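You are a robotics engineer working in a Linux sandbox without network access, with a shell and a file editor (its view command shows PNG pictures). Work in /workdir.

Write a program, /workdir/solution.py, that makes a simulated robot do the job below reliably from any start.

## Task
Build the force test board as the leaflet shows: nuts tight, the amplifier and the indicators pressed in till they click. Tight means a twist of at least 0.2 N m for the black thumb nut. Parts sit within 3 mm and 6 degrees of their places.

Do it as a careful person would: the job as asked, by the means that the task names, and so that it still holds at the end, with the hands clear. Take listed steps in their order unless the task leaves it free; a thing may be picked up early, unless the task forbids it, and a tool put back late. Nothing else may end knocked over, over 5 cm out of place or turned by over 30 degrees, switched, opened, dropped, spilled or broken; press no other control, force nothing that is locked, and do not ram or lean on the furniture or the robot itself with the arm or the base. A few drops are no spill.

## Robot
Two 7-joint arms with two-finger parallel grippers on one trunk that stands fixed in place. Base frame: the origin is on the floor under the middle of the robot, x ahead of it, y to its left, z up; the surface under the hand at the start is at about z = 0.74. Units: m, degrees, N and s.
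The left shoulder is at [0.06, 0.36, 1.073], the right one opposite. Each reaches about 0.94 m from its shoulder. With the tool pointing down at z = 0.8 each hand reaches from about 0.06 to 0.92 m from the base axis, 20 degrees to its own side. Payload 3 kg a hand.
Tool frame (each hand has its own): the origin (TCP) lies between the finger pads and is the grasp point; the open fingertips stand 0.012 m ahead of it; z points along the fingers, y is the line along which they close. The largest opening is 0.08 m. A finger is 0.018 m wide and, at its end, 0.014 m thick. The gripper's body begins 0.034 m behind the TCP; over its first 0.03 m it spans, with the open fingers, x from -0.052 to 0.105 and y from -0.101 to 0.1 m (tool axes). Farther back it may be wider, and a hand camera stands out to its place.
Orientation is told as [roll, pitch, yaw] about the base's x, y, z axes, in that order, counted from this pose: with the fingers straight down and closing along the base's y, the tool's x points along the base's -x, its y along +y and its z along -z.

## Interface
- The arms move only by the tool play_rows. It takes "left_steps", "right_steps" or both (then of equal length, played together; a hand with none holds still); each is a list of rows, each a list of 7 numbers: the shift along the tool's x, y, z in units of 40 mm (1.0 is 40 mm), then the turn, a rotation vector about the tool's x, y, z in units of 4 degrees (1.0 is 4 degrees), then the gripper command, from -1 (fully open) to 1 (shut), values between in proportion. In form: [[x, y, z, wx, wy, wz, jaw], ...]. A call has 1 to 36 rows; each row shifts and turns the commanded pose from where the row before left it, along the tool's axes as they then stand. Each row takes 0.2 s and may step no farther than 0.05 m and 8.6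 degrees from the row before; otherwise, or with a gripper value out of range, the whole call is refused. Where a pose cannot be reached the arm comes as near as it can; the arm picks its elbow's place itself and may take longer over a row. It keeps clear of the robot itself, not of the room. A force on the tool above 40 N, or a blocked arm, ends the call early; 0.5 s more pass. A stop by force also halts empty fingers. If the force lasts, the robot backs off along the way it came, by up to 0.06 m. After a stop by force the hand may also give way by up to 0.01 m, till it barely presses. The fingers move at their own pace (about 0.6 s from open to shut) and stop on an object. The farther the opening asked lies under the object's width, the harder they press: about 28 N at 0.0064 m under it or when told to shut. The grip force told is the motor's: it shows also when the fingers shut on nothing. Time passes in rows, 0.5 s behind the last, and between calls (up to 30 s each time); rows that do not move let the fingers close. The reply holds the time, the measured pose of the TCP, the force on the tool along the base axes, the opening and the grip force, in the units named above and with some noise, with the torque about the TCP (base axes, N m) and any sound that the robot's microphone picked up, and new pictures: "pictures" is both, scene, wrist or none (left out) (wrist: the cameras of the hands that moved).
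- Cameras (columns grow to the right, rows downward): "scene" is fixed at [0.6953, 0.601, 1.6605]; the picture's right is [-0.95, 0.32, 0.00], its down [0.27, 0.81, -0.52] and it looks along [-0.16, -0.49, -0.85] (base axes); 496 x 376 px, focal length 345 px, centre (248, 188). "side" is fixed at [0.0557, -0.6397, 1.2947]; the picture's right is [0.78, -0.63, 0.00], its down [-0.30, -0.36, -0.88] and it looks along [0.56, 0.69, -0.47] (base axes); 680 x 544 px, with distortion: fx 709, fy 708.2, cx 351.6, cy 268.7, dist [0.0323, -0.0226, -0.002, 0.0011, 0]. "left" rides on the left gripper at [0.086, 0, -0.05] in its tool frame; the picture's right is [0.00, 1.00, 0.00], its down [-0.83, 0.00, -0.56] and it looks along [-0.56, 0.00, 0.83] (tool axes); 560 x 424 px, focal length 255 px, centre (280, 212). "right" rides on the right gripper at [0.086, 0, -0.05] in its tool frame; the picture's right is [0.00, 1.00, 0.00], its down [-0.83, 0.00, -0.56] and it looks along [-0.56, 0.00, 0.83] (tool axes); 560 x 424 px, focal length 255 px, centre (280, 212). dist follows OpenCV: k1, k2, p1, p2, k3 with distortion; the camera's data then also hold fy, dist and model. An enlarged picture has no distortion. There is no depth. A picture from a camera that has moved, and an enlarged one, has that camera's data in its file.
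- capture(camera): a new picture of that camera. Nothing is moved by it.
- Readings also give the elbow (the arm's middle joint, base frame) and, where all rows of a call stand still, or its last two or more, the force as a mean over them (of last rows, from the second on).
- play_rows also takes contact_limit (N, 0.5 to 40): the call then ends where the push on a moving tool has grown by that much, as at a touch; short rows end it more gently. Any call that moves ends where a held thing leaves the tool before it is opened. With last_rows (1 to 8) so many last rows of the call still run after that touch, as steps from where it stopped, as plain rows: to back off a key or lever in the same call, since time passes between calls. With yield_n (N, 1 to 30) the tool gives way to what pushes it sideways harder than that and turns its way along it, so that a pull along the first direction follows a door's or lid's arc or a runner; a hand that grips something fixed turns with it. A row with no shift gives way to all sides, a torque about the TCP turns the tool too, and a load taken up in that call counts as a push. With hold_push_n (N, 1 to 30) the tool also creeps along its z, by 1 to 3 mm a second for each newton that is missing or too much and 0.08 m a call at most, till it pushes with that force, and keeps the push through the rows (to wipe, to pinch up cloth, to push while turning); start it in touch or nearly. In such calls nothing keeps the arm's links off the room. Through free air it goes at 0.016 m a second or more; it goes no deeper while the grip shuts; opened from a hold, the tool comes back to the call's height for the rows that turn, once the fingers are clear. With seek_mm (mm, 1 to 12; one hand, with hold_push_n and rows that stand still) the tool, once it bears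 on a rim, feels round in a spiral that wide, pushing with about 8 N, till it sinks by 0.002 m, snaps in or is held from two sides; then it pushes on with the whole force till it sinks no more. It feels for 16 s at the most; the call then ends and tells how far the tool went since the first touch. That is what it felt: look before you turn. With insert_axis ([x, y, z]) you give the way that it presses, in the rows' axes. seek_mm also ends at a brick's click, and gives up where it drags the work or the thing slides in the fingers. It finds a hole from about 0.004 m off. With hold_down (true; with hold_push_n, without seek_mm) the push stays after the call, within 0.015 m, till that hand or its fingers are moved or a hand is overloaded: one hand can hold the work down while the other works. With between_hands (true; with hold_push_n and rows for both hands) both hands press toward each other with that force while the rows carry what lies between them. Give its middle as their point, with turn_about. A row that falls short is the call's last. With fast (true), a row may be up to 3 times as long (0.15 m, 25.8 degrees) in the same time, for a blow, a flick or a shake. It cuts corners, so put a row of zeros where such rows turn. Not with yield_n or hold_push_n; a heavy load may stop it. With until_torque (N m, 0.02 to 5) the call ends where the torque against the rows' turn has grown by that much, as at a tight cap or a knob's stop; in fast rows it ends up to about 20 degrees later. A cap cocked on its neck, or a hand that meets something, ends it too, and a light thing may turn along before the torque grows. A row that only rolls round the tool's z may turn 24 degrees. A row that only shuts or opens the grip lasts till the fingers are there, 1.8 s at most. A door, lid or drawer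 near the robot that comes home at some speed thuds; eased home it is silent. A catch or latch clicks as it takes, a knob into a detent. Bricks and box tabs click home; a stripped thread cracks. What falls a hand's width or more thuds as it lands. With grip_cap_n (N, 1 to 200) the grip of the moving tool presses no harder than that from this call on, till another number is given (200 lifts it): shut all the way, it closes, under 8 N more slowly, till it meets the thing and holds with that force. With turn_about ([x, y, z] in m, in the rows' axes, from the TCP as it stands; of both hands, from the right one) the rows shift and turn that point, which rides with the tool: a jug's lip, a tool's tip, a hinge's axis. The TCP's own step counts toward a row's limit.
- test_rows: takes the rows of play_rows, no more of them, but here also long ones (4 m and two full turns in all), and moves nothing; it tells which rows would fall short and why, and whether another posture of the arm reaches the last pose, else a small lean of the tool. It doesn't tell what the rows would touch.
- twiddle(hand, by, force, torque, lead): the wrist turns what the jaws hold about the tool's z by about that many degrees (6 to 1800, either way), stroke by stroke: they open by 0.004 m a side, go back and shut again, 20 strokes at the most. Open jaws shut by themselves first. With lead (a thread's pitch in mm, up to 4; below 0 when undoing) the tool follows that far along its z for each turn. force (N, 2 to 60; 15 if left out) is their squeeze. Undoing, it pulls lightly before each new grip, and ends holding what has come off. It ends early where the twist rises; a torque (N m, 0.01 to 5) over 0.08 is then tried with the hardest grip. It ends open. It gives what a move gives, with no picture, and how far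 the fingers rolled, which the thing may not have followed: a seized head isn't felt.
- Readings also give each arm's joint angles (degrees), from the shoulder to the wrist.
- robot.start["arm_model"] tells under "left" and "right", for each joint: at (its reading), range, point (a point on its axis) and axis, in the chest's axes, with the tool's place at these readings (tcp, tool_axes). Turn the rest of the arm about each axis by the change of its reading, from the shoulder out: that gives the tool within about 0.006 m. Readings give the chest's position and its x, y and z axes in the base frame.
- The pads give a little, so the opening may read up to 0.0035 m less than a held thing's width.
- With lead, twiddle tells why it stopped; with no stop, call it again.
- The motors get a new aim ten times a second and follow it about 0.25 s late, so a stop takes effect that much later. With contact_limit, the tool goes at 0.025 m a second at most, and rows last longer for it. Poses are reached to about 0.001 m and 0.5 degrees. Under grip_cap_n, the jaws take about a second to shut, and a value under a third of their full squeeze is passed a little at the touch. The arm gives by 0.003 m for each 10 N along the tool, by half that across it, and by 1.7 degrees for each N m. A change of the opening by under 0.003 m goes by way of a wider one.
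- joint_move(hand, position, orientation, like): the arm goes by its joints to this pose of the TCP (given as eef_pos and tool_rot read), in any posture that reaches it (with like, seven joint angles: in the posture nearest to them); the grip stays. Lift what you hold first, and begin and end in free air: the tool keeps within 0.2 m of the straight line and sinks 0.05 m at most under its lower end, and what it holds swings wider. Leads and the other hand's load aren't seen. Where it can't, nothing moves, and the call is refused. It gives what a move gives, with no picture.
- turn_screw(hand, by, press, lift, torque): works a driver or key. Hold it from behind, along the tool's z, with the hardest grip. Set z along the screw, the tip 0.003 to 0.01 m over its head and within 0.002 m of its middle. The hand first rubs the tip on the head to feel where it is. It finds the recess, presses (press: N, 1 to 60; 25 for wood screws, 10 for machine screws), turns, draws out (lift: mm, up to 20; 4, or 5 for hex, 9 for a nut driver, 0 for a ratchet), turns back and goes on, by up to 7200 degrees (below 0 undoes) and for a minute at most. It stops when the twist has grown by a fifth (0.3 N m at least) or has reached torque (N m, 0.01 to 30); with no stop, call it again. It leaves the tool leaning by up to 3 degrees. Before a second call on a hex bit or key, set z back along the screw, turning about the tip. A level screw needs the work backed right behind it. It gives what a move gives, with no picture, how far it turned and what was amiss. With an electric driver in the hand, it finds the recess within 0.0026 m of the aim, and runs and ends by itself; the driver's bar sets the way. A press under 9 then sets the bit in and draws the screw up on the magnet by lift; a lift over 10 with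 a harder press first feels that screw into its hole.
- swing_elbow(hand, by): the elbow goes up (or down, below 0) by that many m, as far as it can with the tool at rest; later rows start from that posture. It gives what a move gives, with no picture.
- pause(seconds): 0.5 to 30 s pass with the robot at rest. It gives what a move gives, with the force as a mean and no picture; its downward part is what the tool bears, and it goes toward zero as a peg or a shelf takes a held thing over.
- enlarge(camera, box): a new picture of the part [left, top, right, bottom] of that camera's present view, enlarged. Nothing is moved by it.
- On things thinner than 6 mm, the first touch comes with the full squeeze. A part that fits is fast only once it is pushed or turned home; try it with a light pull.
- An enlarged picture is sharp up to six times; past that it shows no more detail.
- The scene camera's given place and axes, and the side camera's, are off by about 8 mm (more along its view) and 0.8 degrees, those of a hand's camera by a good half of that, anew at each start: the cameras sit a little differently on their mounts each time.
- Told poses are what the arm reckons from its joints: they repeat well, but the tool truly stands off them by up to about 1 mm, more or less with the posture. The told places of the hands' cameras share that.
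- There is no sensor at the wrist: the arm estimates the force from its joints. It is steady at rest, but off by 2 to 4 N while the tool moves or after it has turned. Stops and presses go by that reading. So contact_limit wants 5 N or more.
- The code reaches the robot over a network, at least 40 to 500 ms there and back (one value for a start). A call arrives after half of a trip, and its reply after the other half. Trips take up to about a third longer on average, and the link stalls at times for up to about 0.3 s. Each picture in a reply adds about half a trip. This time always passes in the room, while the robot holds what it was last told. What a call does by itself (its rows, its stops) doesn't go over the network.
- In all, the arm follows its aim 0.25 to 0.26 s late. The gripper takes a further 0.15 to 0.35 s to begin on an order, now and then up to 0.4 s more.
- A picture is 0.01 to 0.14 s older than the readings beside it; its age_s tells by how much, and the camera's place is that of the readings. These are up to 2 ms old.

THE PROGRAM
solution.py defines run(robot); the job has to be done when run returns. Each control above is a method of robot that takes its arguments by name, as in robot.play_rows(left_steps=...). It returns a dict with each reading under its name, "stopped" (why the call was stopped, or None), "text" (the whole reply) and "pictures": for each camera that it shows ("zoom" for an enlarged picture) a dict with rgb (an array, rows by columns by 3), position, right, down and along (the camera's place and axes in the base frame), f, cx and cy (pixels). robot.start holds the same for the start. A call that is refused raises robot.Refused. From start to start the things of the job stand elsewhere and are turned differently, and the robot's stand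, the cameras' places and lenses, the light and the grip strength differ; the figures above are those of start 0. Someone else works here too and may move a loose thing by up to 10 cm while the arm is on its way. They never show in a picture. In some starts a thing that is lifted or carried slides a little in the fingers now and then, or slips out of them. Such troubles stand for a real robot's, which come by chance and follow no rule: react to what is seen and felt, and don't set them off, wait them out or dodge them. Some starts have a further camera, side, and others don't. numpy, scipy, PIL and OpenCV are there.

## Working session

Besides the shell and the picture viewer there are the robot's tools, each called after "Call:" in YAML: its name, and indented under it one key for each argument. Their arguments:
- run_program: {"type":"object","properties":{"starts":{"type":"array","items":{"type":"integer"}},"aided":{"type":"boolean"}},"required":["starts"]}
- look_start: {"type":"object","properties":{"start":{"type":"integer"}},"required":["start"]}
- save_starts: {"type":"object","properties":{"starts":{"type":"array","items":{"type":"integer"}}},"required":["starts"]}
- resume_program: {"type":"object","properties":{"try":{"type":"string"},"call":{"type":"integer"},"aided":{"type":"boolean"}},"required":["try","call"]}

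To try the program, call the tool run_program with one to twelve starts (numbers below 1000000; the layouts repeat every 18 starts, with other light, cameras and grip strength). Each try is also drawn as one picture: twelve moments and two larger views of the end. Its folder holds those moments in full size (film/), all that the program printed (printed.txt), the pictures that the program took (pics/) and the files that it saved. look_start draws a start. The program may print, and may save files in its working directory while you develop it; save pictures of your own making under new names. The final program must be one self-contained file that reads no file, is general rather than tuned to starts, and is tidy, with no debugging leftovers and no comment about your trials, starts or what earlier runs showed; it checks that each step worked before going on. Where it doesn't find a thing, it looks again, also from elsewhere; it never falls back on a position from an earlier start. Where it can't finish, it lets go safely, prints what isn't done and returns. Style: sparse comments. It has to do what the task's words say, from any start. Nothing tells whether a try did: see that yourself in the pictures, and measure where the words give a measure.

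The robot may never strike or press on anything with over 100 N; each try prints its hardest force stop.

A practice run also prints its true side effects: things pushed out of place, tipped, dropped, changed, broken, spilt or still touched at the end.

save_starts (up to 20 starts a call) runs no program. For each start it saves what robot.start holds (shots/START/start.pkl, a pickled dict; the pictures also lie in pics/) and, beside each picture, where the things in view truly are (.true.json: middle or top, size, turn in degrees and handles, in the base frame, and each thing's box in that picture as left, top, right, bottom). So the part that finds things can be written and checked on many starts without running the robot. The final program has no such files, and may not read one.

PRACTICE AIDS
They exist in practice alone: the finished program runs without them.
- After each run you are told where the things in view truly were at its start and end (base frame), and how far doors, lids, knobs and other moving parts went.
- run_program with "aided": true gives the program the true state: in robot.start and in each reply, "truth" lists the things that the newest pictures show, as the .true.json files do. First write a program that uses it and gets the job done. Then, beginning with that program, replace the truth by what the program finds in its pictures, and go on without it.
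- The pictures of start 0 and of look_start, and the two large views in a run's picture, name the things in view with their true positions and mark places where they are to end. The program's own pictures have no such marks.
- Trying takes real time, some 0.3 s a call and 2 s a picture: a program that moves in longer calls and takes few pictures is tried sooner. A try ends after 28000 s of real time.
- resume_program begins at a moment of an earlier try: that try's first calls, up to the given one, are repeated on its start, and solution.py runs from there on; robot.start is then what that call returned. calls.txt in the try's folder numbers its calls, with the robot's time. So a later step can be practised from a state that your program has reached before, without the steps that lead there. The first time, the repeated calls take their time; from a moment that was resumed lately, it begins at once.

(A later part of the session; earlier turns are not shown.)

```bash
cd /workdir && cat src/e_*.py src/f_*.py
```

```text
# ---------------------------------------------------------------- finding the parts

LEAFLET_PRINT = np.array([(0, -215, 12), (0, 215, 12), (0, 215, 345), (0, -215, 345)]) * MM
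OPEN_FINGERS = finger_points(0.08, 0.08)
LEAST_TINT = {"red": 0.25, "green": 0.25, "brass": 0.15, "blue": 0.02, "black": 0.4}


def colour_cast(views, corners):
    """A camera's gains for red, green and blue, from the darkest view of a white face."""
    white = min((np.median(view.rgb[outline(view, corners)], 0) for view in views), key=max)
    return white / white.mean()


def tint_mask(view, tint, strict=False):
    r, g, b = cv2.split(np.log(np.float32(cv2.GaussianBlur(view.rgb, (0, 0), 0.8) / view.cast) + 12))
    red, blue = r - g, b - (r + g) / 2
    if tint == "black":
        light = (r + g + b) / 3
        dark = (light < np.percentile(light[::4, ::4], 75) - (0.9 if strict else 0.35)) & (np.hypot(red, blue) < 0.3)
        if strict:
            dark &= cv2.morphologyEx(light, cv2.MORPH_BLACKHAT, np.ones((51, 51), np.uint8)) > 0.3
        return dark
    return {"red": red > 0.5, "green": (red < -0.27) & (blue < 0.16),
            "brass": (blue < -0.43) & (np.abs(red - 0.17) < 0.25),
            "blue": blue > 0.33, "any": np.hypot(red, blue) > 0.27}[tint]


def outline(view, *clouds, grow=0):
    """The pixels that these convex clouds of points cover."""
    mask = np.zeros(view.rgb.shape[:2], np.uint8)
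    for points in clouds:
        pixels = np.clip(view.project(points), -5000, 5000)
        cv2.fillConvexPoly(mask, cv2.convexHull(np.int32(np.rint(pixels))), 1)
    return cv2.dilate(mask, np.ones((2 * grow + 1,) * 2, np.uint8)) > 0


def own_fingers(view):
    return outline(view, *np.split(view.tool.map(OPEN_FINGERS), 2), grow=4)


def large_patches(mask):
    _, labels, stats, _ = cv2.connectedComponentsWithStats(np.uint8(mask))
    return mask & (stats[:, cv2.CC_STAT_AREA] > 2600)[labels]


def shows(view, mask, points):
    """Whether the points fall on the picture, and on the mask."""
    pixels = np.rint(view.project(points))
    inside = view.inside(pixels)
    u, v = np.moveaxis(np.where(inside[..., None], pixels, 0).astype(np.int32), -1, 0)
    return inside, inside & mask[v, u]


def find_leaflet(views, tray):
    """The middle of the foot of the leaflet, which leans behind the tray."""
    guesses = [tray @ at(x, y, TABLE_LEVEL, turn(UP, yaw) @ LEAFLET_LEAN)
               for x in range(195, 260, 8) for y in range(-110, 111, 10) for yaw in range(-6, 7, 4)]
    best = fit(LEAFLET_SHAPE, views, guesses, stiffness((30, 30, 0.5), (0.3, 0.3, 5)), fine=1.0)[0]
    if best.score < 0.5:
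        raise Trouble("the leaflet doesn't show")
    return Pose(best.pose.p, best.pose.R @ LEAFLET_LEAN.T)


def tall_things(views, tray):
    """Columns round the large coloured things beside the tray, carved out by all the views."""
    solids = []
    masks = [(large_patches(tint_mask(view, "any")), own_fingers(view)) for view in views]
    for sign in (-1, 1):
        grid = np.mgrid[-250:250:5, 400:590:5, 40:270:10].transpose(1, 2, 3, 0) * vec(1, sign, 1)
        points = tray.map(grid * MM)
        votes, free = np.zeros(grid.shape[:3], int), np.zeros(grid.shape[:3], bool)
        for view, (coloured, hidden) in zip(views, masks):
            closed = ndimage.binary_closing(np.pad(coloured, 4, "edge"), iterations=3)[4:-4, 4:-4]
            seen, taken = shows(view, closed, points)
            votes += taken
            free |= seen & ~taken & ~shows(view, hidden, points)[1]
        tops = (grid[..., 2] * ((votes > 1) & ~free)).max(2)
        solids += [tray.map(slab(*grid[i, j, 0, :2], 3, 3, tops[i, j] + 10)) for i, j in zip(*np.nonzero(tops))]
    return solids


def sightings(view, tint, ground, leaflet):
    """Places where the view shows a patch of that tint, with the patches' sizes."""
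    mask = tint_mask(view, tint, strict=True) & ~own_fingers(view)
    mask &= ~outline(view, leaflet.map(LEAFLET_PRINT @ LEAFLET_LEAN.T))
    if tint == "black":
        share = cv2.GaussianBlur(np.float32(mask), (0, 0), 5)
        mask = (share > 0.5) & (share > cv2.dilate(share, np.ones((15, 15), np.uint8)) - 0.08)
    else:
        mask &= ~large_patches(mask)
    _, _, stats, centres = cv2.connectedComponentsWithStats(np.uint8(mask))
    for area, centre in zip(stats[1:, cv2.CC_STAT_AREA], centres[1:]):
        ray = view.rays(centre)
        place = ground.first_hit(view.eye.p, ray, 8 * MM)
        if area >= 10 and view.inside(centre, 6) and ground.holds(place):
            yield place + (tint == "blue") * 12 * MM * square_to(ray, UP), np.sqrt(area) / view.scale(place)


def guesses(kind, pose):
    if kind is PANEL:
        return jostled(pose, 4, 2, 40)
    tilts = [rotation(way * np.radians(tilt)) for tilt in range(0, 91 if kind.flips else 181, 30)
             for way in spokes(max(1, round(11 * np.sin(np.radians(tilt)))))]
    if kind.round:
        return [Pose(pose.p + 0.45 * kind.radius * way, R) for R in tilts for way in (*spokes(5), 0 * UP)]
    return [Pose(pose.p, R @ turn(UP, yaw)) for R in tilts for yaw in range(0, 180, 22)]


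def jostled(pose, shift, spin, count):
    """The pose and some others round it, about that many mm and degrees off."""
    steps = np.random.default_rng(0).normal(size=(count, 2, 3))
    return [pose] + [Pose(pose.p + shift * MM * a, rotation(np.radians(spin) * b) @ pose.R) for a, b in steps]


def squared(kind, pose):
    """The same pose of a round part with its y axis level."""
    return pose @ at(0, 0, 0, turn(UP, heading(pose.R[2]))) if kind.round else pose


def levelled(pose):
    """The nearest pose with one of the axes upright."""
    k = np.argmax(np.abs(pose.R[2]))
    return Pose(pose.p, rotation(swing(pose.R[:, k] * np.sign(pose.R[2, k]), UP)) @ pose.R)


def has_tint(kind, views, pose):
    masks = ((tint_mask(view, kind.tint), outline(view, pose.map(kind.shape.points))) for view in views)
    return kind is PANEL or any((tinted & covered).sum() > LEAST_TINT[kind.tint] * covered.sum()
                                for tinted, covered in masks)


def recognise(kind, views, near, ground):
    """The likeliest pose of such a part lying near that one; its score is 0 if the tint is wrong."""
    def rating(found):
        points = found.pose.map(kind.shape.points)
        heights = ground.above(points) / MM
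        if np.median(heights) < -1 or ground.above(points, 2).min() > 20 * MM:
            return 0.0
        return found.score - 0.025 * np.clip(abs(heights.min()) - 2, 0, 6)

    fits = fit(kind.shape, views, guesses(kind, near), stiffness(30, 90), fine=0.45)
    again = [pose for found in fits[::2] for pose in jostled(found.pose, 1.2, 10, 6)]
    best = max(fits + fit(kind.shape, views, again, stiffness(30, 90), reach=2.5, fine=0.45), key=rating)
    pose = squared(kind, best.pose)
    if angle_apart(levelled(pose).R, pose.R) < 12:
        level = fit(kind.shape, views, [levelled(pose)], stiffness(3, (0.01, 0.01, 5)), reach=2, fine=0.45)[0]
        if level.score > best.score - 0.15:
            resting = ground.rest(kind.shape, level.pose)
            pose = resting if norm(resting.p - level.pose.p) < 4 * MM else level.pose
    return Part(kind, pose, rating(best) * has_tint(kind, views, pose))


def held_pose(kind, view, expected):
    """The pose of a held part: as expected, slid down, or shifted and tipped; None if it doesn't show."""
    across = view.tool.R[:, 1]
    down = square_to(-UP, across)
    aside = np.cross(across, down)
    frame = np.column_stack([aside, across, down])
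    pitches = [0] if kind.shape is LAMP_SHAPE else range(-36, 37, 12)
    slid = [expected.shifted(d * MM * down) for d in range(-4, 17, 2)]
    tipped = [Pose(pose.p + d * MM * aside, turn(across, pitch) @ pose.R)
              for pose in slid[::2] for d in range(-12, 13, 4) for pitch in pitches]
    best = fit(kind.shape, [view], [expected], stiffness((0.7, 0.5, 1.5), (1, 2, 1), frame), reach=2)[0]
    for poses, leeway, good in ((slid, (0.7, 0.5, 2), 0.62), (tipped, (3, 0.5, 3), 0.5)):
        if best.score < good:
            other = fit(kind.shape, [view], poses, stiffness(leeway, (1, 2 + len(pitches), 1), frame), reach=2.5)[0]
            best = other if other.score > best.score + 0.1 else best
    return best.pose if best.score > 0.3 else None


def find_parts(views, ground, leaflet):
    """All that may be a loose part in these wide views, the likeliest first."""
    hidden, parts = [own_fingers(view) for view in views], []
    for tint in LEAST_TINT:
        seen = [found for view in views for found in sightings(view, tint, ground, leaflet)]
        while seen:
            near = [norm(place - seen[0][0]) < 16 * MM for place, _ in seen]
            place, size = (np.median(column, 0) for column in zip(*itertools.compress(seen, near)))
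            seen = [found for found, taken in zip(seen, near) if not taken]
            good = [view for view, mask in zip(views, hidden) if np.subtract(*np.int8(shows(view, mask, place)))]
            good = sorted(good, key=lambda view: -view.scale(place))[:4]
            kinds = [kind for kind in SMALL_KINDS
                     if kind.tint == tint and (tint != "green" or kind.round == (size < 24 * MM))]
            parts += [recognise(kind, good, Pose(place, np.eye(3)), ground) for kind in kinds if good]
    return distinct(part for part in parts if part.score > 0.25)


def distinct(parts):
    kept = []
    for part in sorted(parts, key=lambda part: -part.score):
        if all(norm(part.pose.p - other.pose.p) > 1.2 * min(part.kind.radius, other.kind.radius) for other in kept):
            kept.append(part)
    return kept


# ---------------------------------------------------------------- planning

FINGER_GAP = 9 * MM
Grasps = namedtuple("Grasps", "poses widths costs")
Move = namedtuple("Move", "arm hold width source targets rough")


@lru_cache
def grasps(kind):
    """The tool's poses in the part's frame at which the pads get a fair hold, on its band or from end to end."""
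    low, high = kind.band
    line = np.linspace(low - high, high - low, 40)[:, None] / 2 * UP
    slants = [37, 41, 45, 49, 53, 127, 131, 135, 139, 143]
    pitches = {wrap(sign * pitch) for pitch in (0, 10, 20, 30, 60, 75, 90, 105, 120, 150, 165, 180, *slants)
               for sign in (-1, 1) if pitch <= 90 or not kind.flips and kind is not PANEL}
    rows = []
    for (yaw, width), pitch in itertools.product(kind.widths.items(), sorted(pitches)):
        R = tool_axes(yaw, pitch)
        for x, z in itertools.product(range(-8, 9, 2) if abs(pitch) in slants else (-4, 0, 4), np.arange(3, 17, 1.5)):
            local = line @ R + vec(x, 0, z)
            bite = (high - low) * np.mean((np.abs(local[:, 0]) < 8) & (np.abs(local[:, 2] - 3.2) < 8))
            if bite > 3:
                cost = 0.4 * (min(high - low, 10) - min(bite, 10)) + 0.1 * abs(x) + 0.02 * abs(z - 6) + width / 50
                rows.append((Pose(((low + high) / 2 * UP - R @ vec(x, 0, z)) * MM, R), width * MM, cost))
    if kind.round:
        reach = 8.5 if kind.shape is LAMP_SHAPE else kind.widths[0] / 2 + 5
        for x, z, roll in itertools.product((-4, 0, 4), np.arange(reach, 3, -1.5), (-90, 90)):
            R = turn(EX, roll)
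            rows.append((Pose(-R @ vec(x, 0, z) * MM, R), np.ptp(kind.shape.points[:, 2]),
                         1.5 + 0.1 * abs(x) + 0.1 * z))
    poses, widths, costs = zip(*rows)
    return Grasps(Pose.stack(poses), np.array(widths), np.array(costs))


def rough_grasps(part):
    """Holds across any outline of the part as it lies; it may turn as the fingers shut."""
    rows = []
    for yaw, pitch, roll in itertools.product(range(0, 360, 10), range(-54, 55, 6), (-20, 0, 20)):
        R = part.pose.R.T @ tool_axes(yaw, pitch) @ turn(EX, roll)
        across = part.kind.shape.points @ R[:, 1]
        width = 3 * MM * np.ceil(np.ptp(across) / (3 * MM) - 0.3)
        for x, z in itertools.product((-5, 0, 5), (5, 10)) if width < 0.07 else ():
            centre = R @ vec(-x * MM, (across.max() + across.min()) / 2, -z * MM)
            rows.append((Pose(centre, R), width, 0.15 * (abs(x) + z) + 0.08 * width / MM))
    poses, widths, costs = zip(*rows)
    return Grasps(Pose.stack(poses), np.array(widths), np.array(costs))


def alike(kind, poses):
    """All the poses in which such a part looks as in these."""
    both = Pose.stack(poses).take(np.s_[:, None]) @ kind.likenesses
    return Pose(both.p.reshape(-1, 3), both.R.reshape(-1, 3, 3))


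def awkwardness(arms, terrain, poses, options):
    """For each arm, each of the part's poses and each grasp, what speaks against having the hand there."""
    tools = poses.take(np.s_[:, None]) @ options.poses
    costs = np.full((len(arms), *tools.p.shape[:2]), np.inf)
    for width in set(options.widths):
        chosen = (options.widths == width) & (tools.axis[..., 2] < -0.5) & (np.abs(tools.R[..., 2, 1]) < 0.55)
        strains = np.array([arm.strain(tools.take(chosen), terrain) for arm in arms])
        reached = np.isfinite(strains).any(0)
        chosen[chosen] = reached
        fingers = finger_points(width, width + FINGER_GAP)
        costs[:, chosen] = strains[:, reached] + terrain.crowding(tools.take(chosen), fingers)
    return costs + 2.5 * (1 + tools.axis[..., 2]) + 0.5 * tools.R[..., 2, 1] ** 2


def free_spots(terrain, tray):
    """Free ground on the table and on the tray, as near the robot's middle as may be."""
    spots = []
    for x, level, ys in ((-160, TABLE_LEVEL, range(-330, 331, 30)),
                         (-50, TRAY_LEVEL, (*range(-350, -170, 15), *range(180, 360, 15)))):
        free = [spot for spot in tray.map([vec(x, y, level) * MM for y in ys]) if terrain.above(spot, 35) > -MM]
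        spots += sorted(free, key=lambda spot: abs(spot[1]))[:1]
    return spots


def resting_places(kind, terrain, tray):
    """Poses in which a part can be laid down on the way, upright or on its side."""
    return [terrain.rest(kind.shape, Pose(spot, turn(UP, yaw) @ turn(EY, tilt)))
            for spot, tilt, yaw in itertools.product(free_spots(terrain, tray), (0, 90), range(0, 360, 30))
            if (not kind.flips and kind is not PANEL if tilt else yaw == 0 or not kind.round)]


def plan_shift(arms, terrain, tray, part, shaves):
    """A way to take the part to free ground anyhow, or None; the margins may be shaved so many times for it."""
    options = rough_grasps(part)
    targets = [terrain.rest(part.kind.shape, Pose(spot, turn(UP, yaw) @ part.pose.R))
               for spot in free_spots(terrain, tray)[:1] for yaw in (0, 90, 180, 270)]
    for _ in range(1 + shaves if targets else 0):
        total = awkwardness(arms, terrain, Pose.stack([part.pose]), options)[:, 0] + options.costs
        for a, g in zip(*np.unravel_index(np.argsort(total, None)[:200], total.shape)):
            hold = options.poses.take(g)
            if np.isfinite(total[a, g] + arms[a].strain(Pose.stack(targets) @ hold, terrain).min()):
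                return Move(arms[a], hold, options.widths[g], part.pose, targets, True)
        terrain = terrain.shaved()
    return None


def has_room(arms, terrain, kind, goals):
    return np.isfinite(awkwardness(arms, terrain, alike(kind, goals), grasps(kind))).any()


def plan_move(arms, terrain, tray, part, goals):
    """The best way to bring the part to one of the goals, or else to a resting place on the way, or None."""
    kind, options = part.kind, grasps(part.kind)
    sources = alike(kind, [part.pose])
    picks = awkwardness(arms, terrain, sources, options)
    picks += np.array([0.5 * arm.parked + 0.15 * arm.travel_time(sources.take(np.s_[:, None]) @ options.poses)
                       for arm in arms])
    start = picks.min(1) + options.costs
    finish = awkwardness(arms, terrain, alike(kind, goals), options).min(1)
    total, targets = start + finish, goals
    if total.min() > 12 and np.isfinite(start.min() + finish.min()):
        places = resting_places(kind, terrain, tray)
        drops = [[place, terrain.rest(kind.shape, place @ at(0, 0, 0, turn(EY, 10)))][:1 + (place.axis[2] < 0.5)]
                 for place in places]
        ups = [awkwardness(arms, terrain, alike(kind, [place]), options).min(1) + options.costs + 4 for place in places]
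        downs = [awkwardness(arms, terrain, alike(kind, poses), options).min(1) for poses in drops]
        onward = [(up + finish).min() for up in ups]
        onward = [min(direct, *((up + down).min() + rest for down, rest in zip(downs, onward)))
                  for up, direct in zip(ups, onward)]
        for poses, down, rest in zip(drops, downs, onward):
            if (start + down).min() + rest < total.min():
                total, targets = start + down + rest, poses
    if not np.isfinite(total.min()):
        return None
    a, g = np.unravel_index(total.argmin(), total.shape)
    source = sources.take(picks[a, :, g].argmin())
    return Move(arms[a], options.poses.take(g), options.widths[g], source, targets, False)


def plan_release(move, terrain, kind, targets, most):
    """The held part's best pose on a target, the lift (at best up to most) that the hand needs, and which target."""
    parts = Pose.stack(targets) if move.rough else alike(kind, targets)
    tools, fingers = parts @ move.hold, finger_points(move.width, move.width + FINGER_GAP)
    costs, lifts = np.full(len(tools.p), np.inf), np.zeros(len(tools.p))
    for lift in np.arange(most + 6 * MM, -1e-6, -MM):
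        crowding = (terrain.crowding(tools.shifted(lift * UP), fingers)
                    + 2 * lift / most + 1.5 * max(lift - most, 0) / MM)
        lifts[crowding < costs + 0.3] = lift
        costs = np.minimum(costs, crowding)
    costs += (move.arm.strain(tools, terrain, limit=1.2) + 0.3 * move.arm.travel_time(tools)
              + 2.5 * (1 + tools.axis[:, 2]))
    best = np.argmin(costs)
    if not np.isfinite(costs[best]):
        raise Trouble(f"no room to let go of the {kind.name} as it is held")
    return parts.take(best), lifts[best], best * len(targets) // len(costs)


def plan_way(arm, terrain, goal, points, hub):
    """Corners of the shortest free way to the goal for the tool with these points; it may swerve toward the hub."""
    def corners(pose, z):
        raised = pose.at_height(max(z, pose.p[2]))
        return [[raised], [raised, raised.shifted(0.08 * unit((hub - pose.p) * vec(1, 1, 0)))]]

    low = min(arm.aim.p[2], goal.p[2])
    ways = [(z + 0.05 * len(out + back), out + back[::-1]) for z in np.arange(low, max(low, 1.1) + 0.01, 0.02)
            for out in corners(arm.aim, z) for back in corners(goal, z)]
    free = []
    for _, way in sorted(ways, key=lambda entry: entry[0]):
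        poses = Pose.stack([pose for a, b in zip(way, way[1:]) for pose in arm.between(a, b, 0.015, 6)])
        close, wide = terrain.gaps(poses, np.vstack([points, BODY_POINTS]), 7, 18)
        ends = np.minimum(norm((poses.p - arm.aim.p)[:, :2]), norm((poses.p - goal.p)[:, :2])) < 0.04
        if (close > 10 * MM).all() and ((wide > 15 * MM) | ends).all():
            if np.isfinite(arm.strain(poses, terrain)).all():
                return way + [goal]
            free.append(way)
    if not free:
        raise Trouble("no free way for the hand")
    return free[0] + [goal]


def viewpoints(arm, terrain, points, distance, count, turned=False):
    """Tool poses that show the points from several sides; turned ones also differ in how the hand is turned."""
    centre = points.mean(0)
    axes = np.array([tool_axes(yaw, pitch) for yaw in range(0, 360, 15) for pitch in range(-20, 41, 10)])
    spots = np.array(list(itertools.product(np.linspace(-0.7, 0.7, 7), (-0.5, -0.2, 0.08), [1])))
    rays = (unit(spots) @ CAMERA.R.T @ axes.swapaxes(1, 2)).reshape(-1, 3)
    R, off_axis = np.repeat(axes, len(spots), 0), np.tile(norm(np.abs(spots[:, :2]) - (0.3, 0.15)), len(axes))
    for away in (distance, 1.25 * distance, 1.5 * distance):
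        tools = Pose(centre - away * rays - R @ CAMERA.p, R)
        local = (tools @ CAMERA).inverse().map(points)
        pixels = PICTURE_SIZE / 2 + arm.focal * local[..., :2] / local[..., 2:]
        sight = centre - np.linspace(0.035, away, 20)[:, None] * rays[:, None]
        cost = arm.strain(tools, terrain) + 2 * off_axis ** 2 + ((angle(rays, -UP) - 33) / 18) ** 2
        good = np.flatnonzero(np.isfinite(cost) & ((pixels > 15) & (pixels < (545, 282))).all((1, 2))
                              & (terrain.above(sight, 7).min(1) > 0) & (tools.p[:, 2] < 1.08))
        good = good[terrain.airy(tools.take(good), OPEN_FINGERS)]
        if len(good) and angle(rays[good], rays[good].mean(0)).max() > 20:
            break
    if not len(good):
        raise Trouble("no place to look from")
    tools, rays, cost = tools.take(good), rays[good], cost[good]
    chosen = [np.argmin(cost + 0.4 * arm.travel_time(tools))]
    while len(chosen) < count:
        apart = np.min([angle(rays, rays[k]) for k in chosen], 0)
        twist = np.min([angle_apart(tools.R, tools.R[k]) + angle(tools.axis, tools.axis[k]) for k in chosen], 0)
        chosen.append(np.argmin(cost + 0.3 * np.maximum(40 - apart, 0)
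                                + (-0.05 if turned else 0.06) * np.minimum(twist, 110)))
    return [tools.take(k) for k in chosen]
```

```bash
cd /workdir && cat dev/wrap.py | head -150; cat dev/drop.py; cat dev/show.py
```

```text
# ================= DEBUG WRAPPER (development only)
import builtins, pickle, time, traceback, os, resource
_F=open('log.txt','w'); _N=[0]; _T=[0.0]; _D=[0]
def _f(x):
    if isinstance(x,Pose): 
        return '(%s t%.0f h%.0f y%.0f)'%(_f(x.p),angle(x.axis,UP),heading(x.axis),heading(x.R[:,0]))
    if isinstance(x,np.ndarray): return '['+' '.join('%.1f'%v for v in x.ravel()*1e3)+']'
    if isinstance(x,Part): return '%s %s s%.2f'%(x.kind.name,_f(x.pose),x.score)
    if isinstance(x,Kind): return x.name
    if isinstance(x,Arm): return x.side
    if isinstance(x,(float,np.floating)): return '%.4g'%x
    return str(x)
def dbg(*a): builtins.print('%6.1f'%_T[0],' '*_D[0]+' '.join(_f(x) for x in a),file=_F,flush=True)
def print(*a):
    if not a[0].startswith('trying'): builtins.print(*a)
    dbg('PRINT',*a)
def _rel(J,q): return Pose(q.p-J.tray.p,q.R)
_CAP=1800
class _Stop(Exception): pass
_read=Arm.read
def _read2(self,reply):
    _read(self,reply); _T[0]=reply['time']
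    if _T[0]>_CAP: raise _Stop()
    x=[l for l in reply.get('text','').split('\n') if l and not l.startswith(('left_','right_','chest','time','left j','right j','stops so far','hardest press'))] if _T[0]>0 else []
    if x: dbg('   >',self.side[0],_f(self.pose.p),'F',reply[self.side+'_ft_force'],'w%.1f'%(self.width*1e3),' | '.join(l.replace('the force on the tool changed by as much as was asked; the commanded pose now lies on the row\'s line, as far along as the tool got','TOUCH')[:200] for l in x))
Arm.read=_read2
_VIEWS=[]
def _pic(name):
    orig=getattr(Arm,name)
    def f(self,*a,**k):
        v=orig(self,*a,**k); _N[0]+=1; v.n=_N[0]; _VIEWS.append(dict(n=v.n,side=self.side,tcp=v.tool.p,mount=self.mount,cast=self.cast,t=_T[0],width=self.width)); return v
    setattr(Arm,name,f)
_pic('look'); _pic('zoom')
_FITS=[]; _fit=fit
def fit(shape,views,poses,*a,**k):
    r=_fit(shape,views,poses,*a,**k); _FITS.append((r[0],[getattr(v,'n',0) for v in views],poses[0])); return r
_REC=[]
def _save(J):
    pickle.dump(dict(views=_VIEWS,rec=_REC),open('D.pkl','wb'))
def _keep(tag,kind,i,**k):
    r,ns,first=_FITS[i]; _REC.append(dict(tag=tag,kind=getattr(kind,'name',kind),views=ns,pose=tuple(r.pose),score=r.score,first=tuple(first),t=_T[0],**k))
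    return 'pic%s s%.2f d%s %.1fdeg'%(ns,r.score,_f(r.pose.p-first.p),angle_apart(r.pose.R,first.R))
def _wrap(name,before=None,after=None,obj=None):
    obj=obj or Job; orig=getattr(obj,name)
    def f(self,*a,**k):
        if before: before(self,*a,**k)
        n=len(_FITS); r=err=None
        try: r=orig(self,*a,**k); return r
        except Exception as e: err=e; raise
        finally:
            try:
                if after: after(self,n,r,err,*a,**k)
            except Exception: dbg('WRAPERR',traceback.format_exc()[-300:])
    setattr(obj,name,f)
_wrap('true_camera',after=lambda J,n,r,e,arm,p:dbg('cal',arm,arm.mount[:3],np.round(np.degrees(arm.mount[3:]),2).tolist(),np.round(arm.cast,2).tolist(),r,e))
def _after_survey(J,n,r,e):
    if e: return
    dbg('tray',J.tray,'leaflet',_rel(J,J.leaflet),'cpu',time.process_time())
    pickle.dump(dict(tray=tuple(J.tray),leaflet=tuple(J.leaflet),room=(J.room.corner,np.uint16(J.room.height*1e4)[::1]),loose=[(p.kind.name,tuple(p.pose),p.score) for p in J.loose]),open('W.pkl','wb'))
_wrap('survey',after=_after_survey)
_wrap('take_stock',after=lambda J,n,r,e,v:dbg('stock',[x.n for x in v],'; '.join('%s %d,%d t%.0f %.2f'%(p.kind.name.split()[-1][:3]+p.kind.name[0],*((p.pose.p-J.tray.p)[:2]*1e3),angle(p.pose.axis,UP),p.score) for p in J.loose)))
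_rec=recognise; _LAST=[]
def recognise(kind,views,*a):
    r=_rec(kind,views,*a); _LAST.append((r,[v.n for v in views])); return r
def _after_inspect(J,n,r,e,p):
    dbg('INSPECT',p._replace(pose=_rel(J,p.pose)),'->',*[q._replace(pose=_rel(J,q.pose)) for q,_ in _LAST],_LAST and _LAST[0][1],e or '')
    for q,ns in _LAST: _REC.append(dict(tag='inspect',kind=q.kind.name,views=ns,pose=tuple(q.pose),score=q.score,first=tuple(p.pose),t=_T[0]))
_wrap('inspect',before=lambda J,p:_LAST.clear(),after=_after_inspect)
def _before_pick(J,m,kind,T):
    tool=m.source@m.hold; dbg(' plan',m.arm,'w%.0f'%(m.width*1e3),'pitch%.0f'%np.degrees(np.arctan2(m.hold.R[2,0],-m.hold.R[2,2])),'at',m.hold.inverse().p,'tilt%.0f yaw%.0f'%(angle(tool.axis,-UP),lean_and_yaw(tool.R)[1]),'ROUGH'*m.rough,'to',m.targets and _rel(J,m.targets[0]),'strain %.1f crowd %.1f'%(m.arm.strain(tool,T),T.crowding(Pose.stack([tool]),finger_points(m.width,m.width+FINGER_GAP))[0]))
_wrap('pick',before=_before_pick,after=lambda J,n,r,e,m,kind,T:dbg(' pick',_keep('pre',kind,n) if len(_FITS)>n else '','w%.1f g%.0f'%(m.arm.width*1e3,m.arm.reply[m.arm.side+'_finger_force']),e or ''))
_held=held_pose
def held_pose(kind,view,e):
    n=len(_FITS); r=_held(kind,view,e)
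    _REC.append(dict(tag='hand',kind=kind.name,views=[view.n],pose=tuple(r or e),score=_FITS[n][0].score,first=tuple(e),t=_T[0]))
    dbg(' hand pic%d'%view.n,*['s%.2f'%f[0].score for f in _FITS[n:]],r and 'moved %s %.1fdeg'%(_f((r.p-e.p)@view.tool.R),angle_apart(r.R,e.R))); return r
_wrap('sight_board',after=lambda J,n,r,e,*a:dbg(' board',_keep('board','BASE' if J.free_seats(PANEL) else 'panel',n),_rel(J,J.board).p,'%.2f'%heading(J.board.R[:,0])))
def _after_line(J,n,r,e,m,*a):
    if r: dbg(' lined',r[1].p,'tilt%.0f yaw%.0f'%(angle(r[1].axis,-UP),lean_and_yaw(r[1].R)[1]),'lift %.1f'%(r[2]*1e3),'i',r[3])
    else: dbg(' lined',e)
_wrap('line_up',after=_after_line)
_wrap('let_go',before=lambda J,arm:dbg(' let go',arm.pose.p,'w%.1f'%(arm.width*1e3),'click',arm.clicked))
_wrap('gauge',after=lambda J,n,r,e,arm,kind,k:dbg(' gauge',kind,k,_keep('gauge',kind,-1),'h',r and '%.1f'%(r*1e3)))
_wrap('press',before=lambda J,*a:dbg(' press'))
_wrap('screw',after=lambda J,n,r,e,arm,*a:dbg(' screwed',r,e or '',arm,arm.reply[arm.side+'_joint angles']))
_wrap('unwind',obj=Arm,after=lambda A,n,r,e:dbg(' UNWIND',A,e or '',A.reply[A.side+'_joint angles']))
_wrap('go',after=lambda J,n,r,e,arm,goal,*a,**k:e and dbg(' go FAILED',arm,e,goal,'at',arm.pose,'strain',float(arm.strain(goal,a[0])),[round(float(x),2) for x in arm.posture(goal) if np.ndim(x)==0],arm.reply[arm.side+'_joint angles']))
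_wrap('advance',after=lambda J,n,r,e,kinds:(_save(J),_FITS.clear()))
_wrap('make_fast',after=lambda J,n,r,e,kind,k:dbg('DONE' if not e else 'NOT FAST',kind,k,e or ''))
_run=run
def run(robot):
    try: _run(robot)
    except _Stop: builtins.print('TIME CAP')
    except Exception: dbg('CRASH',traceback.format_exc()); builtins.print(traceback.format_exc()[-600:])
    _save(None); dbg('END cpu',time.process_time(),'MB',resource.getrusage(resource.RUSAGE_SELF).ru_maxrss//1024)

# practice only: opens the fingers in mid carry, to test the recovery
_CAP=2100
_rng=np.random.default_rng(int(time.time()*1e6)%2**32+os.getpid())
_MODE='panel' if _rng.random()<PANEL_SHARE else 'small'
_DROPS=[]; _carry=Job.carry
def _carry2(J,move,kind,terrain,pose):
    arm=move.arm; goal=pose@move.hold
    want=(kind is PANEL and not _DROPS) if _MODE=='panel' else (kind is not PANEL and len(_DROPS)<6 and _rng.random()<(0.4 if kind in (NUT,RED_LAMP,GREEN_LAMP) else 0.25))
    if want and arm.holding and norm(goal.p-arm.aim.p)>0.05:
        J.park(J.arms[arm is J.arms[0]],terrain)
        way=plan_way(arm,terrain,goal,np.vstack([finger_points(arm.width,arm.width),move.hold.inverse().map(kind.shape.points[::3])]),J.tray.p-0.05*EX)
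        poses=[]; last=arm.aim
        for g in way: poses+=arm.between(last,g)+[g]; last=g
        k=int(_rng.integers(max(0,len(poses)//4-1),max(1,len(poses)-1)))
        arm.set_opening(arm.width+0.012); arm.play(poses[:k+4],shut=k); arm.grip(0); _DROPS.append(kind)
        dbg('TESTDROP',kind,k,len(poses),_rel(J,poses[min(k+2,len(poses)-1)]).p)
        raise Trouble('test drop')
    return _carry(J,move,kind,terrain,pose)
Job.carry=_carry2
_complete=Job.complete
def _complete2(J,steps):
    _complete(J,steps)
    if _MODE=='panel' and PANEL in steps[-1]: dbg('PANEL OK'); raise _Stop()
Job.complete=_complete2
"""show.py RUN tag[:kind] ... | picN ...  -> tmp/m.png with the recorded fits drawn"""
import sys; sys.path.insert(0,'/workdir/dev')
from data import *
S=lib(); from S import *
SH={k.name:k.shape for k in (*SMALL_KINDS,PANEL)}; SH['BASE']=BASE_SHAPE
KD={k.name:k for k in (*SMALL_KINDS,PANEL)}
class Run:
    def __init__(s,name):
        s.dir=glob.glob(f'/workdir/runs/{name}' if '_' in str(name) else f'/workdir/runs/*_start{name}'); s.dir=sorted(s.dir)[-1]
        D=pickle.load(open(s.dir+'/D.pkl','rb')); s.views={v['n']:v for v in D['views']}; s.rec=D['rec']
        s.files=[f for f in sorted(glob.glob(s.dir+'/pics/*.png'),key=lambda f:int(os.path.basename(f).split('_')[0])) if '/000_' not in f]; s.start=int(s.dir.split('start')[1])
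    def view(s,n,cast=np.ones(3)):
        v=s.views[n]; V=View(loadpic(s.files[n-1]),v['tcp'],v['mount'],v.get('cast',cast)); V.n=n; return V
if __name__=='__main__':
    ims=[]
    for a in sys.argv[1:]:
        if a[0]=='r': R=Run(a[1:]); continue
        if a[0]=='c': cols=int(a[1:]); continue
        raw=a[-1]=='!'; a=a.rstrip('!')
        for n in ([int(a)] if a.isdigit() else [r['views'][0] for r in R.rec if r['tag']==a.split(':')[0] and a.split(':')[-1] in r['kind']+r['tag']]):
            v=R.view(n); im=np.uint8(255*(v.rgb[:,:,::-1]/255.)**0.8).copy(); txt='%d/%d'%(R.start,n)
            if not raw:
                rs=[r for r in R.rec if n in r['views']]
                for grp in (('inspect',),('pre',),('hand','hand2'),('board',),('gauge',)):
                    g=[r for r in rs if r['tag'] in grp]
                    if g: r=max(g,key=lambda r:r['score']); draw(S,v,SH[r['kind']],Pose(*r['pose']),im); txt+=' %s %.2f'%(r['tag'][:2],r['score'])
            im=cv2.resize(im,(496,376),interpolation=cv2.INTER_AREA); cv2.putText(im,txt,(4,16),0,.55,(0,255,255),2); ims.append(im)
    cols=globals().get('cols',3)
    while len(ims)%cols and len(ims)>cols: ims.append(ims[0]*0)
    cv2.imwrite('/workdir/tmp/m.png',np.vstack([np.hstack(ims[i:i+cols]) for i in range(0,len(ims),cols)]))
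```

```bash
cd /workdir && head -150 runs/025_start85/log.txt | cut -c1-230
```

```text
  25.2 cal left [-2.7 -0.9 9.1] [0.05, 0.05, -0.08] [0.94, 1.0, 1.06] ([715.7 206.6 766.2] t0 h0 y0) None
  63.3 cal right [1.6 -3.5 2.2] [-0.51, -0.23, 0.15] [0.97, 1.0, 1.03] ([715.8 205.1 766.1] t0 h0 y0) None
  79.8 stock [7, 8, 9, 10, 11, 12, 19, 20, 21, 22, 23, 24] panp 124,0 t0 1.00; indr 63,-266 t0 0.85; indr 1,-438 t12 0.82; indg -51,-366 t0 0.76; damr -71,218 t0 0.74; spab 69,109 t0 0.74; damr -78,149 t0 0.73; indr -65,-419 t14 0
  79.8 tray ([591.0 205.9 760.8] t0 h-167 y0) leaflet ([206.0 37.3 -20.1] t0 h-47 y-1) cpu 28.69
 113.7 INSPECT amplifier ([-112.0 54.6 -10.7] t26 h114 y112) s0.62 -> amplifier ([-113.4 54.3 -8.9] t32 h114 y112) s0.67 green indicator ([-130.6 57.1 -13.3] t90 h-155 y18) s0.30 [25, 26] 
 117.7 INSPECT rubber damper ([-8.8 4.1 11.3] t99 h179 y179) s0.55 -> rubber damper ([-11.4 -7.8 20.7] t80 h0 y-180) s0.30 thumb nut ([-7.7 11.5 6.7] t64 h-0 y180) s0.30 [27, 28] the rubber damper isn't where it was seen
 117.7 PRINT trying again: the rubber damper isn't where it was seen
 124.1 stock [29, 30, 31] panp 124,0 t0 1.00; indr 63,-266 t0 0.85; indr 1,-438 t12 0.82; damr -79,150 t0 0.76; indg -51,-366 t0 0.76; damr -71,218 t0 0.75; spab 69,109 t0 0.74; indr -83,-205 t16 0.70; indr -65,-419 t14 0.70; ampa
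 134.1 INSPECT amplifier ([-113.4 54.3 -8.9] t32 h114 y112) s0.67 -> amplifier ([-113.5 54.5 -8.6] t35 h113 y112) s0.70 green indicator ([-115.1 50.5 -10.4] t62 h-79 y101) s0.18 [32, 33] 
 134.1  plan left w52 pitch53 at [-9.2 -0.0 12.9] tilt18 yaw-67  to None strain 0.0 crowd 1.5
 146.2  pick pic[34] s0.68 d[0.5 -0.5 0.0] 0.3deg w51.4 g28 
 150.8 TESTDROP amplifier 7 16 [-28.0 15.9 86.5]
 150.8  lined test drop
 150.8 PRINT trying again: test drop
 160.3 stock [35, 36, 37] panp 124,0 t0 1.00; indr 63,-266 t0 0.85; spab 68,109 t0 0.83; indr 1,-438 t12 0.82; damr -79,150 t0 0.79; indg -51,-366 t0 0.76; damr -71,218 t0 0.75; indr -84,-208 t19 0.75; spab 111,359 t0 0.73; ampa -
 178.5 INSPECT amplifier ([-100.7 -36.1 -2.8] t166 h1 y-35) s0.73 -> amplifier ([-99.4 -35.6 -8.7] t11 h-176 y146) s0.72 green indicator ([-94.6 -35.1 -0.8] t54 h-22 y158) s0.11 [38, 39] 
 178.5  plan left w30 pitch20 at [-5.4 0.0 12.8] tilt28 yaw-122  to None strain 0.4 crowd 0.0
 190.7  pick pic[40] s0.62 d[0.5 0.4 -0.0] 0.2deg w29.5 g28 
 193.0  hand pic41 s0.57 s0.64 moved [-0.1 -0.1 0.6] 1.4deg
 193.0  board pic[41] s0.61 d[-0.7 -0.2 -0.2] 0.0deg [-0.7 -0.2 -0.2] 0.01
 193.0  lined [590.5 206.7 790.5] tilt19 yaw-90 lift 0.5 i 0
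 198.3    > l [590.4 206.2 790.3] F [0.7, -0.4, 0.5] w29.5 stopped in row 8 (left hand): TOUCH
 199.6  let go [590.5 206.4 790.3] w29.5 click False
 204.5  board pic[42] s0.64 d[0.0 -1.2 -0.1] 0.2deg [-0.7 -0.3 -0.1] 0.20
 204.5  gauge amplifier 0 pic[42] s0.63 d[-0.7 -0.2 -1.0] 0.3deg h -1.0
 204.5  press
 208.5    > l [589.9 205.9 800.6] F [0.7, -0.1, 0.0] w0.0 stopped in row 8 (left hand): TOUCH
 215.5  board pic[43] s0.65 d[0.3 -2.0 -0.1] 0.0deg [-0.5 -0.7 -0.1] 0.23
 215.5  gauge amplifier 0 pic[43] s0.49 d[-0.2 -0.1 -1.0] 0.3deg h -1.0
 215.5  press
 218.9    > l [590.7 204.7 800.6] F [0.3, 0.0, 2.2] w0.0 stopped in row 9 (left hand): TOUCH
 225.9  board pic[44] s0.70 d[0.1 -2.0 -0.0] 0.1deg [-0.4 0.3 -0.2] 0.17
 225.9  gauge amplifier 0 pic[44] s0.48 d[-0.2 -0.8 -0.3] 0.3deg h -0.3
 225.9 DONE amplifier 0 
 231.2 INSPECT rubber damper ([-79.8 150.3 -5.7] t0 h139 y-11) s0.79 -> rubber damper ([-79.6 150.3 -5.7] t0 h-126 y57) s0.86 thumb nut ([-79.6 150.3 -8.3] t0 h13 y176) s0.25 [45, 46] 
 231.2  plan left w38 pitch10 at [0.0 -0.0 12.0] tilt10 yaw-33  to None strain 0.2 crowd 0.2
 243.6  pick pic[47] s0.82 d[-0.4 0.2 -0.0] 0.0deg w36.5 g28 
 246.4  hand pic48 s0.46 s0.50 s0.49 moved [-0.4 -0.0 -0.3] 1.0deg
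 246.4  board pic[48] s0.66 d[0.2 -0.1 0.1] 0.1deg [-0.2 0.2 -0.1] 0.27
 246.4  lined [591.5 300.1 778.8] tilt9 yaw-45 lift 19.5 i 1
 255.4  let go [590.9 300.5 797.1] w36.5 click False
 260.1  board pic[49] s0.57 d[0.3 -0.5 0.3] 0.1deg [0.1 -0.4 0.2] 0.20
 260.1  gauge rubber damper 1 pic[49] s0.56 d[-0.0 0.4 -1.3] 0.2deg h -1.3
 260.1 DONE rubber damper 1 
 264.0 INSPECT rubber damper ([-72.0 218.4 -5.7] t0 h68 y-83) s0.75 -> rubber damper ([-71.9 218.4 -5.7] t0 h-149 y66) s0.83 thumb nut ([-71.9 218.5 -8.9] t0 h-97 y96) s0.20 [50, 51] 
 264.0  plan left w38 pitch10 at [0.0 -0.0 12.0] tilt10 yaw-9  to None strain 0.1 crowd 0.2
 275.7  pick pic[52] s0.83 d[-0.4 -0.2 -0.0] 0.0deg w36.7 g28 
 278.6  hand pic53 s0.55 s0.56 moved [-0.2 -0.1 -0.6] 0.4deg
 278.6  board pic[53] s0.65 d[-0.6 1.4 0.4] 0.0deg [-0.5 1.1 0.6] 0.16
 278.6  lined [592.5 112.0 779.1] tilt10 yaw0 lift 19.5 i 0
 286.5    > l [592.0 111.8 810.0] F [1.8, -1.2, -1.6] w36.7 stopped in row 20 (left hand): TOUCH
 294.2    > l [593.0 111.4 788.5] F [-1.5, 0.2, -0.9] w36.7 the left tool went since the first touch: [0.0008, -0.0001, -0.0001] | stopped in row 4 (left hand): it sank and bears again, or is held from two sides; the commanded pos
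 294.2  let go [593.0 111.4 788.5] w36.7 click False
 298.8  board pic[54] s0.44 d[0.7 -0.1 -0.0] 0.1deg [-0.5 1.1 0.6] 0.16
 298.8  gauge rubber damper 0 pic[54] s0.68 d[0.3 -0.4 -0.9] 0.0deg h -0.9
 298.8 DONE rubber damper 0 
 303.8 INSPECT load cell ([170.4 328.9 -2.7] t0 h-143 y71) s0.62 -> load cell ([169.9 328.9 -2.7] t0 h143 y-9) s0.84 [55, 56] 
 303.8  plan left w34 pitch0 at [-0.0 -0.0 7.5] tilt0 yaw-39  to None strain 0.0 crowd 0.1
 315.9  pick pic[57] s0.82 d[-0.4 -0.2 -0.0] 0.0deg w33.1 g28 
 319.1  hand pic58 s0.78 moved [0.0 0.0 0.1] 0.1deg
 319.1  board pic[58] s0.61 d[0.9 -0.5 0.1] 0.2deg [0.4 0.5 0.6] -0.03
 319.1  lined [591.4 111.4 788.5] tilt0 yaw-45 lift 10.5 i 0
 328.0  let go [591.6 111.4 800.5] w33.1 click False
 332.1  board pic[59] s0.64 d[-0.2 0.2 0.1] 0.1deg [0.3 0.7 0.7] -0.18
 332.1  gauge load cell 0 pic[59] s0.64 d[-0.1 0.3 -0.5] 0.1deg h -0.5
 332.1 DONE load cell 0 
 337.8 INSPECT load cell ([39.6 417.5 -12.7] t0 h24 y-175) s0.62 -> load cell ([39.5 417.6 -12.7] t0 h-68 y119) s0.70 [60, 61] 
 337.8  plan left w34 pitch0 at [-0.0 -0.0 7.5] tilt0 yaw-76  to None strain 0.0 crowd 0.1
 349.6  pick pic[62] s0.84 d[-0.1 -0.1 -0.0] 0.0deg w33.1 g28 
 352.1  hand pic63 s0.75 moved [0.1 -0.0 0.2] 0.2deg
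 352.1  board pic[63] s0.49 d[-0.7 0.6 0.1] 0.1deg [-0.4 1.3 0.7] -0.10
 352.1  lined [590.9 302.1 788.6] tilt0 yaw-60 lift 10.5 i 1
 361.1  let go [590.7 302.0 800.1] w33.1 click False
 365.4  board pic[64] s0.62 d[0.0 -0.3 0.0] 0.2deg [-0.4 1.0 0.7] 0.06
 365.4  gauge load cell 1 pic[64] s0.69 d[0.0 0.2 -0.8] 0.0deg h -0.8
 365.4 DONE load cell 1 
 369.1 INSPECT brass spacer ([68.3 109.7 -6.1] t0 h-47 y125) s0.83 -> brass spacer ([68.3 109.7 -6.1] t0 h142 y-58) s0.81 [65, 66] 
 369.1  plan left w24 pitch10 at [-4.0 -0.0 12.0] tilt10 yaw2  to None strain 0.0 crowd 0.2
 381.5  pick pic[67] s0.85 d[-0.5 -0.2 0.0] 0.0deg w22.3 g28 
 383.4  hand pic68 s0.66 moved [-0.1 0.0 0.5] 0.2deg
 383.4  board pic[68] s0.63 d[0.4 -0.2 0.1] 0.1deg [0.0 0.8 0.8] 0.13
 383.4  lined [589.0 301.7 806.6] tilt10 yaw0 lift -0.0 i 1
 391.7  let go [587.9 301.7 807.1] w22.3 click False
 396.0  board pic[69] s0.62 d[0.3 -0.1 0.1] 0.1deg [0.3 0.7 0.9] 0.23
 396.0  gauge brass spacer 1 pic[69] s0.65 d[-0.5 0.2 -2.2] 0.2deg h -2.2
 396.0 DONE brass spacer 1 
 400.5 INSPECT brass spacer ([111.6 359.9 -6.1] t0 h-85 y76) s0.73 -> brass spacer ([111.9 359.8 -6.1] t0 h165 y-16) s0.91 [70, 71] 
 400.5  plan left w24 pitch0 at [-0.0 -0.0 10.5] tilt0 yaw29  to None strain 0.0 crowd 0.4
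 411.5  pick pic[72] s0.87 d[-0.4 -0.6 0.0] 0.0deg w22.3 g28 
 414.5  hand pic73 s0.68 moved [-0.0 0.0 0.6] 0.1deg
 414.5  board pic[73] s0.53 d[-0.3 0.2 0.1] 0.0deg [0.1 0.8 1.0] 0.21
 414.5  lined [591.4 111.8 804.9] tilt0 yaw0 lift -0.0 i 0
 422.8  let go [590.5 111.7 804.6] w22.3 click False
 427.1  board pic[74] s0.49 d[0.0 -1.3 -0.2] 0.0deg [0.1 -0.5 0.8] 0.24
 427.1  gauge brass spacer 0 pic[74] s0.64 d[-0.0 1.0 -1.4] 0.1deg h -1.4
 427.1 DONE brass spacer 0 
 431.1 INSPECT panel ([124.8 -0.8 5.4] t0 h0 y0) s1.00 -> panel ([124.4 0.7 5.8] t0 h-166 y0) s0.85 [75, 76] 
 435.8  board pic[77, 78] s0.62 d[-0.5 1.2 -0.4] 0.0deg [-0.4 0.8 0.3] 0.28
 435.8  plan left w55 pitch0 at [-0.0 -0.0 7.5] tilt0 yaw-90  to None strain 0.0 crowd 1.1
 447.4  pick pic[79] s0.79 d[-0.0 0.3 -0.1] 0.1deg w55.0 g28 
 449.5  hand pic80 s0.74 moved [-0.2 -0.0 0.6] 0.3deg
 449.5  lined [590.6 207.0 809.8] tilt0 yaw-90 lift 0.5 i 0
 456.6  let go [591.2 207.6 810.3] w55.0 click False
 460.8  gauge panel 0 pic[81] s0.71 d[0.8 -0.1 -0.7] 0.3deg h -0.7
 460.8 DONE panel 0 
 470.6 INSPECT thumb nut ([72.8 -425.2 -13.4] t0 h-23 y-171) s0.53 -> rubber damper ([69.5 -425.6 -15.0] t60 h-7 y173) s0.13 thumb nut ([72.7 -427.3 -13.4] t0 h33 y-82) s0.67 [82, 83] 
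 470.6  plan right w27 pitch30 at [-5.0 -0.0 9.2] tilt30 yaw113  to None strain 0.0 crowd 0.5
 483.6  pick pic[84] s0.55 d[-0.0 -1.2 -0.0] 0.0deg w26.4 g28 
 486.7  hand pic85 s0.71 moved [-0.3 0.0 0.4] 0.2deg
 486.7  board pic[85] s0.77 d[0.5 -2.4 -0.1] 0.2deg [0.1 -1.6 0.3] 0.08
 486.7  lined [591.0 109.5 823.6] tilt30 yaw165 lift 0.5 i 0
 492.6    > r [590.7 109.9 830.1] F [0.2, -0.2, 0.2] w26.4 stopped in row 10 (right hand): TOUCH
 492.6  let go [590.7 109.9 830.1] w26.4 click False
 497.3  board pic[86] s0.85 d[0.2 0.3 -0.4] 0.1deg [0.3 -1.3 -0.1] 0.02
 497.3  gauge thumb nut 0 pic[86] s0.67 d[-0.4 0.0 7.2] 0.1deg h 7.2
 571.0  screwed True  right [34.2, 42.2, 8.9, 87.7, -7.5, 50.5, -119.4]
 572.2  board pic[87] s0.91 d[0.3 0.2 -0.2] 0.0deg [0.6 -1.1 -0.3] 0.01
 572.2  gauge thumb nut 0 pic[87] s0.59 d[-0.1 -0.1 -0.1] 0.1deg h -0.1
 623.1  screwed True  right [34.7, 42.4, 8.4, 87.3, -7.2, 51.1, -119.4]
 624.4  board pic[88] s0.88 d[-0.3 -0.6 -0.0] 0.1deg [0.3 -1.7 -0.3] -0.14
 624.4  gauge thumb nut 0 pic[88] s0.64 d[-0.2 0.2 0.0] 0.3deg h 0.0
 624.4 DONE thumb nut 0 
 637.6 INSPECT thumb nut ([-91.2 -107.1 -1.4] t90 h-0 y0) s0.48 -> rubber damper ([-94.2 -100.6 4.8] t74 h3 y-177) s0.24 thumb nut ([-94.8 -103.5 -7.9] t118 h180 y180) s0.18 [89, 90, 91] the thumb nut isn't where it was seen
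 637.6 PRINT trying again: the thumb nut isn't where it was seen
 651.5 INSPECT thumb nut ([191.5 -256.6 -15.4] t13 h-7 y173) s0.43 -> rubber damper ([190.0 -257.0 -11.8] t18 h10 y-170) s0.26 thumb nut ([190.7 -257.1 -13.4] t0 h-9 y137) s0.81 [92, 93, 94] 
 651.5  plan left w27 pitch20 at [-4.7 -0.0 9.4] tilt20 yaw-178  to None strain 1.0 crowd 0.2
 670.9  pick pic[95] s0.54 d[1.0 1.5 -0.0] 0.0deg w26.2 g28 
 674.0 TESTDROP thumb nut 2 15 [135.3 -150.5 55.8]
 674.0  lined test drop
 674.0 PRINT trying again: test drop
 682.4 stock [96, 97, 98] indr 63,-266 t0 0.85; indr 1,-438 t12 0.82; indg -51,-366 t0 0.76; indr -84,-208 t19 0.75; nutt 145,-177 t0 0.75; indr -65,-419 t14 0.70; damr 34,79 t66 0.50; damr -26,-193 t101 0.50; damr 7,-194 t74 0.50
 697.4 INSPECT thumb nut ([145.6 -177.6 -3.4] t0 h-133 y40) s0.75 -> rubber damper ([146.1 -176.0 -2.6] t20 h-85 y95) s0.19 thumb nut ([145.4 -177.6 -3.4] t0 h124 y-33) s0.76 [99, 100] 
 697.4  plan left w27 pitch10 at [-0.3 -0.0 9.5] tilt10 yaw-153  to None strain 0.1 crowd 0.3
 708.2  pick pic[101] s0.75 d[0.9 0.2 -0.0] 0.0deg w25.9 g28 
 710.9  hand pic102 s0.60 s0.61 moved [-0.3 -0.1 0.5] 0.5deg
 710.9  board pic[102] s0.64 d[0.3 1.7 -0.1] 0.1deg [0.6 0.1 -0.4] -0.25
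 710.9  lined [592.1 300.0 821.8] tilt10 yaw-90 lift 0.5 i 1
 715.9    > l [591.9 300.2 837.9] F [-0.2, 0.6, -0.3] w25.9 stopped in row 5 (left hand): TOUCH
 726.0    > l [589.4 300.6 827.5] F [-0.2, 0.5, -0.9] w25.9 the left tool went since the first touch: [-0.0018, 0.0009, -0.0009] | stopped in row 4 (left hand): it sank and bears again, or is held from two sides; the commanded pos
 726.0  let go [589.4 300.6 827.5] w25.9 click False
 733.1  board pic[103] s0.71 d[-1.5 -0.1 0.1] 0.2deg [-0.9 -0.0 -0.3] -0.09
 733.1  gauge thumb nut 1 pic[103] s0.72 d[0.1 0.4 5.6] 0.3deg h 5.6
 790.6  screwed True  left [-54.6, 34.0, 60.1, 128.0, -45.2, 43.0, 66.7]
 791.9  board pic[104] s0.77 d[0.1 0.2 0.1] 0.1deg [-0.8 0.1 -0.2] 0.05
 791.9  gauge thumb nut 1 pic[104] s0.63 d[-0.1 0.0 0.3] 0.1deg h 0.3
 843.3  screwed True  left [-57.0, 36.8, 62.7, 127.5, -48.5, 45.1, 68.9]
 844.6  board pic[105] s0.83 d[1.1 0.9 -0.1] 0.1deg [0.3 1.0 -0.2] -0.04
 844.6  gauge thumb nut 1 pic[105] s0.60 d[-0.2 0.2 -0.9] 0.1deg h -0.9
 844.6 DONE thumb nut 1 
 854.6 INSPECT red indicator ([63.5 -266.9 0.8] t0 h168 y-10) s0.85 -> red indicator ([63.3 -266.7 0.8] t0 h114 y-67) s0.94 [106, 107] 
```

```bash
cd /workdir && python3 dev/show.py r025_start85 32! 33! 34! 38! 39! 40! 41! 42! 44!
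```

```text
(no output)
```

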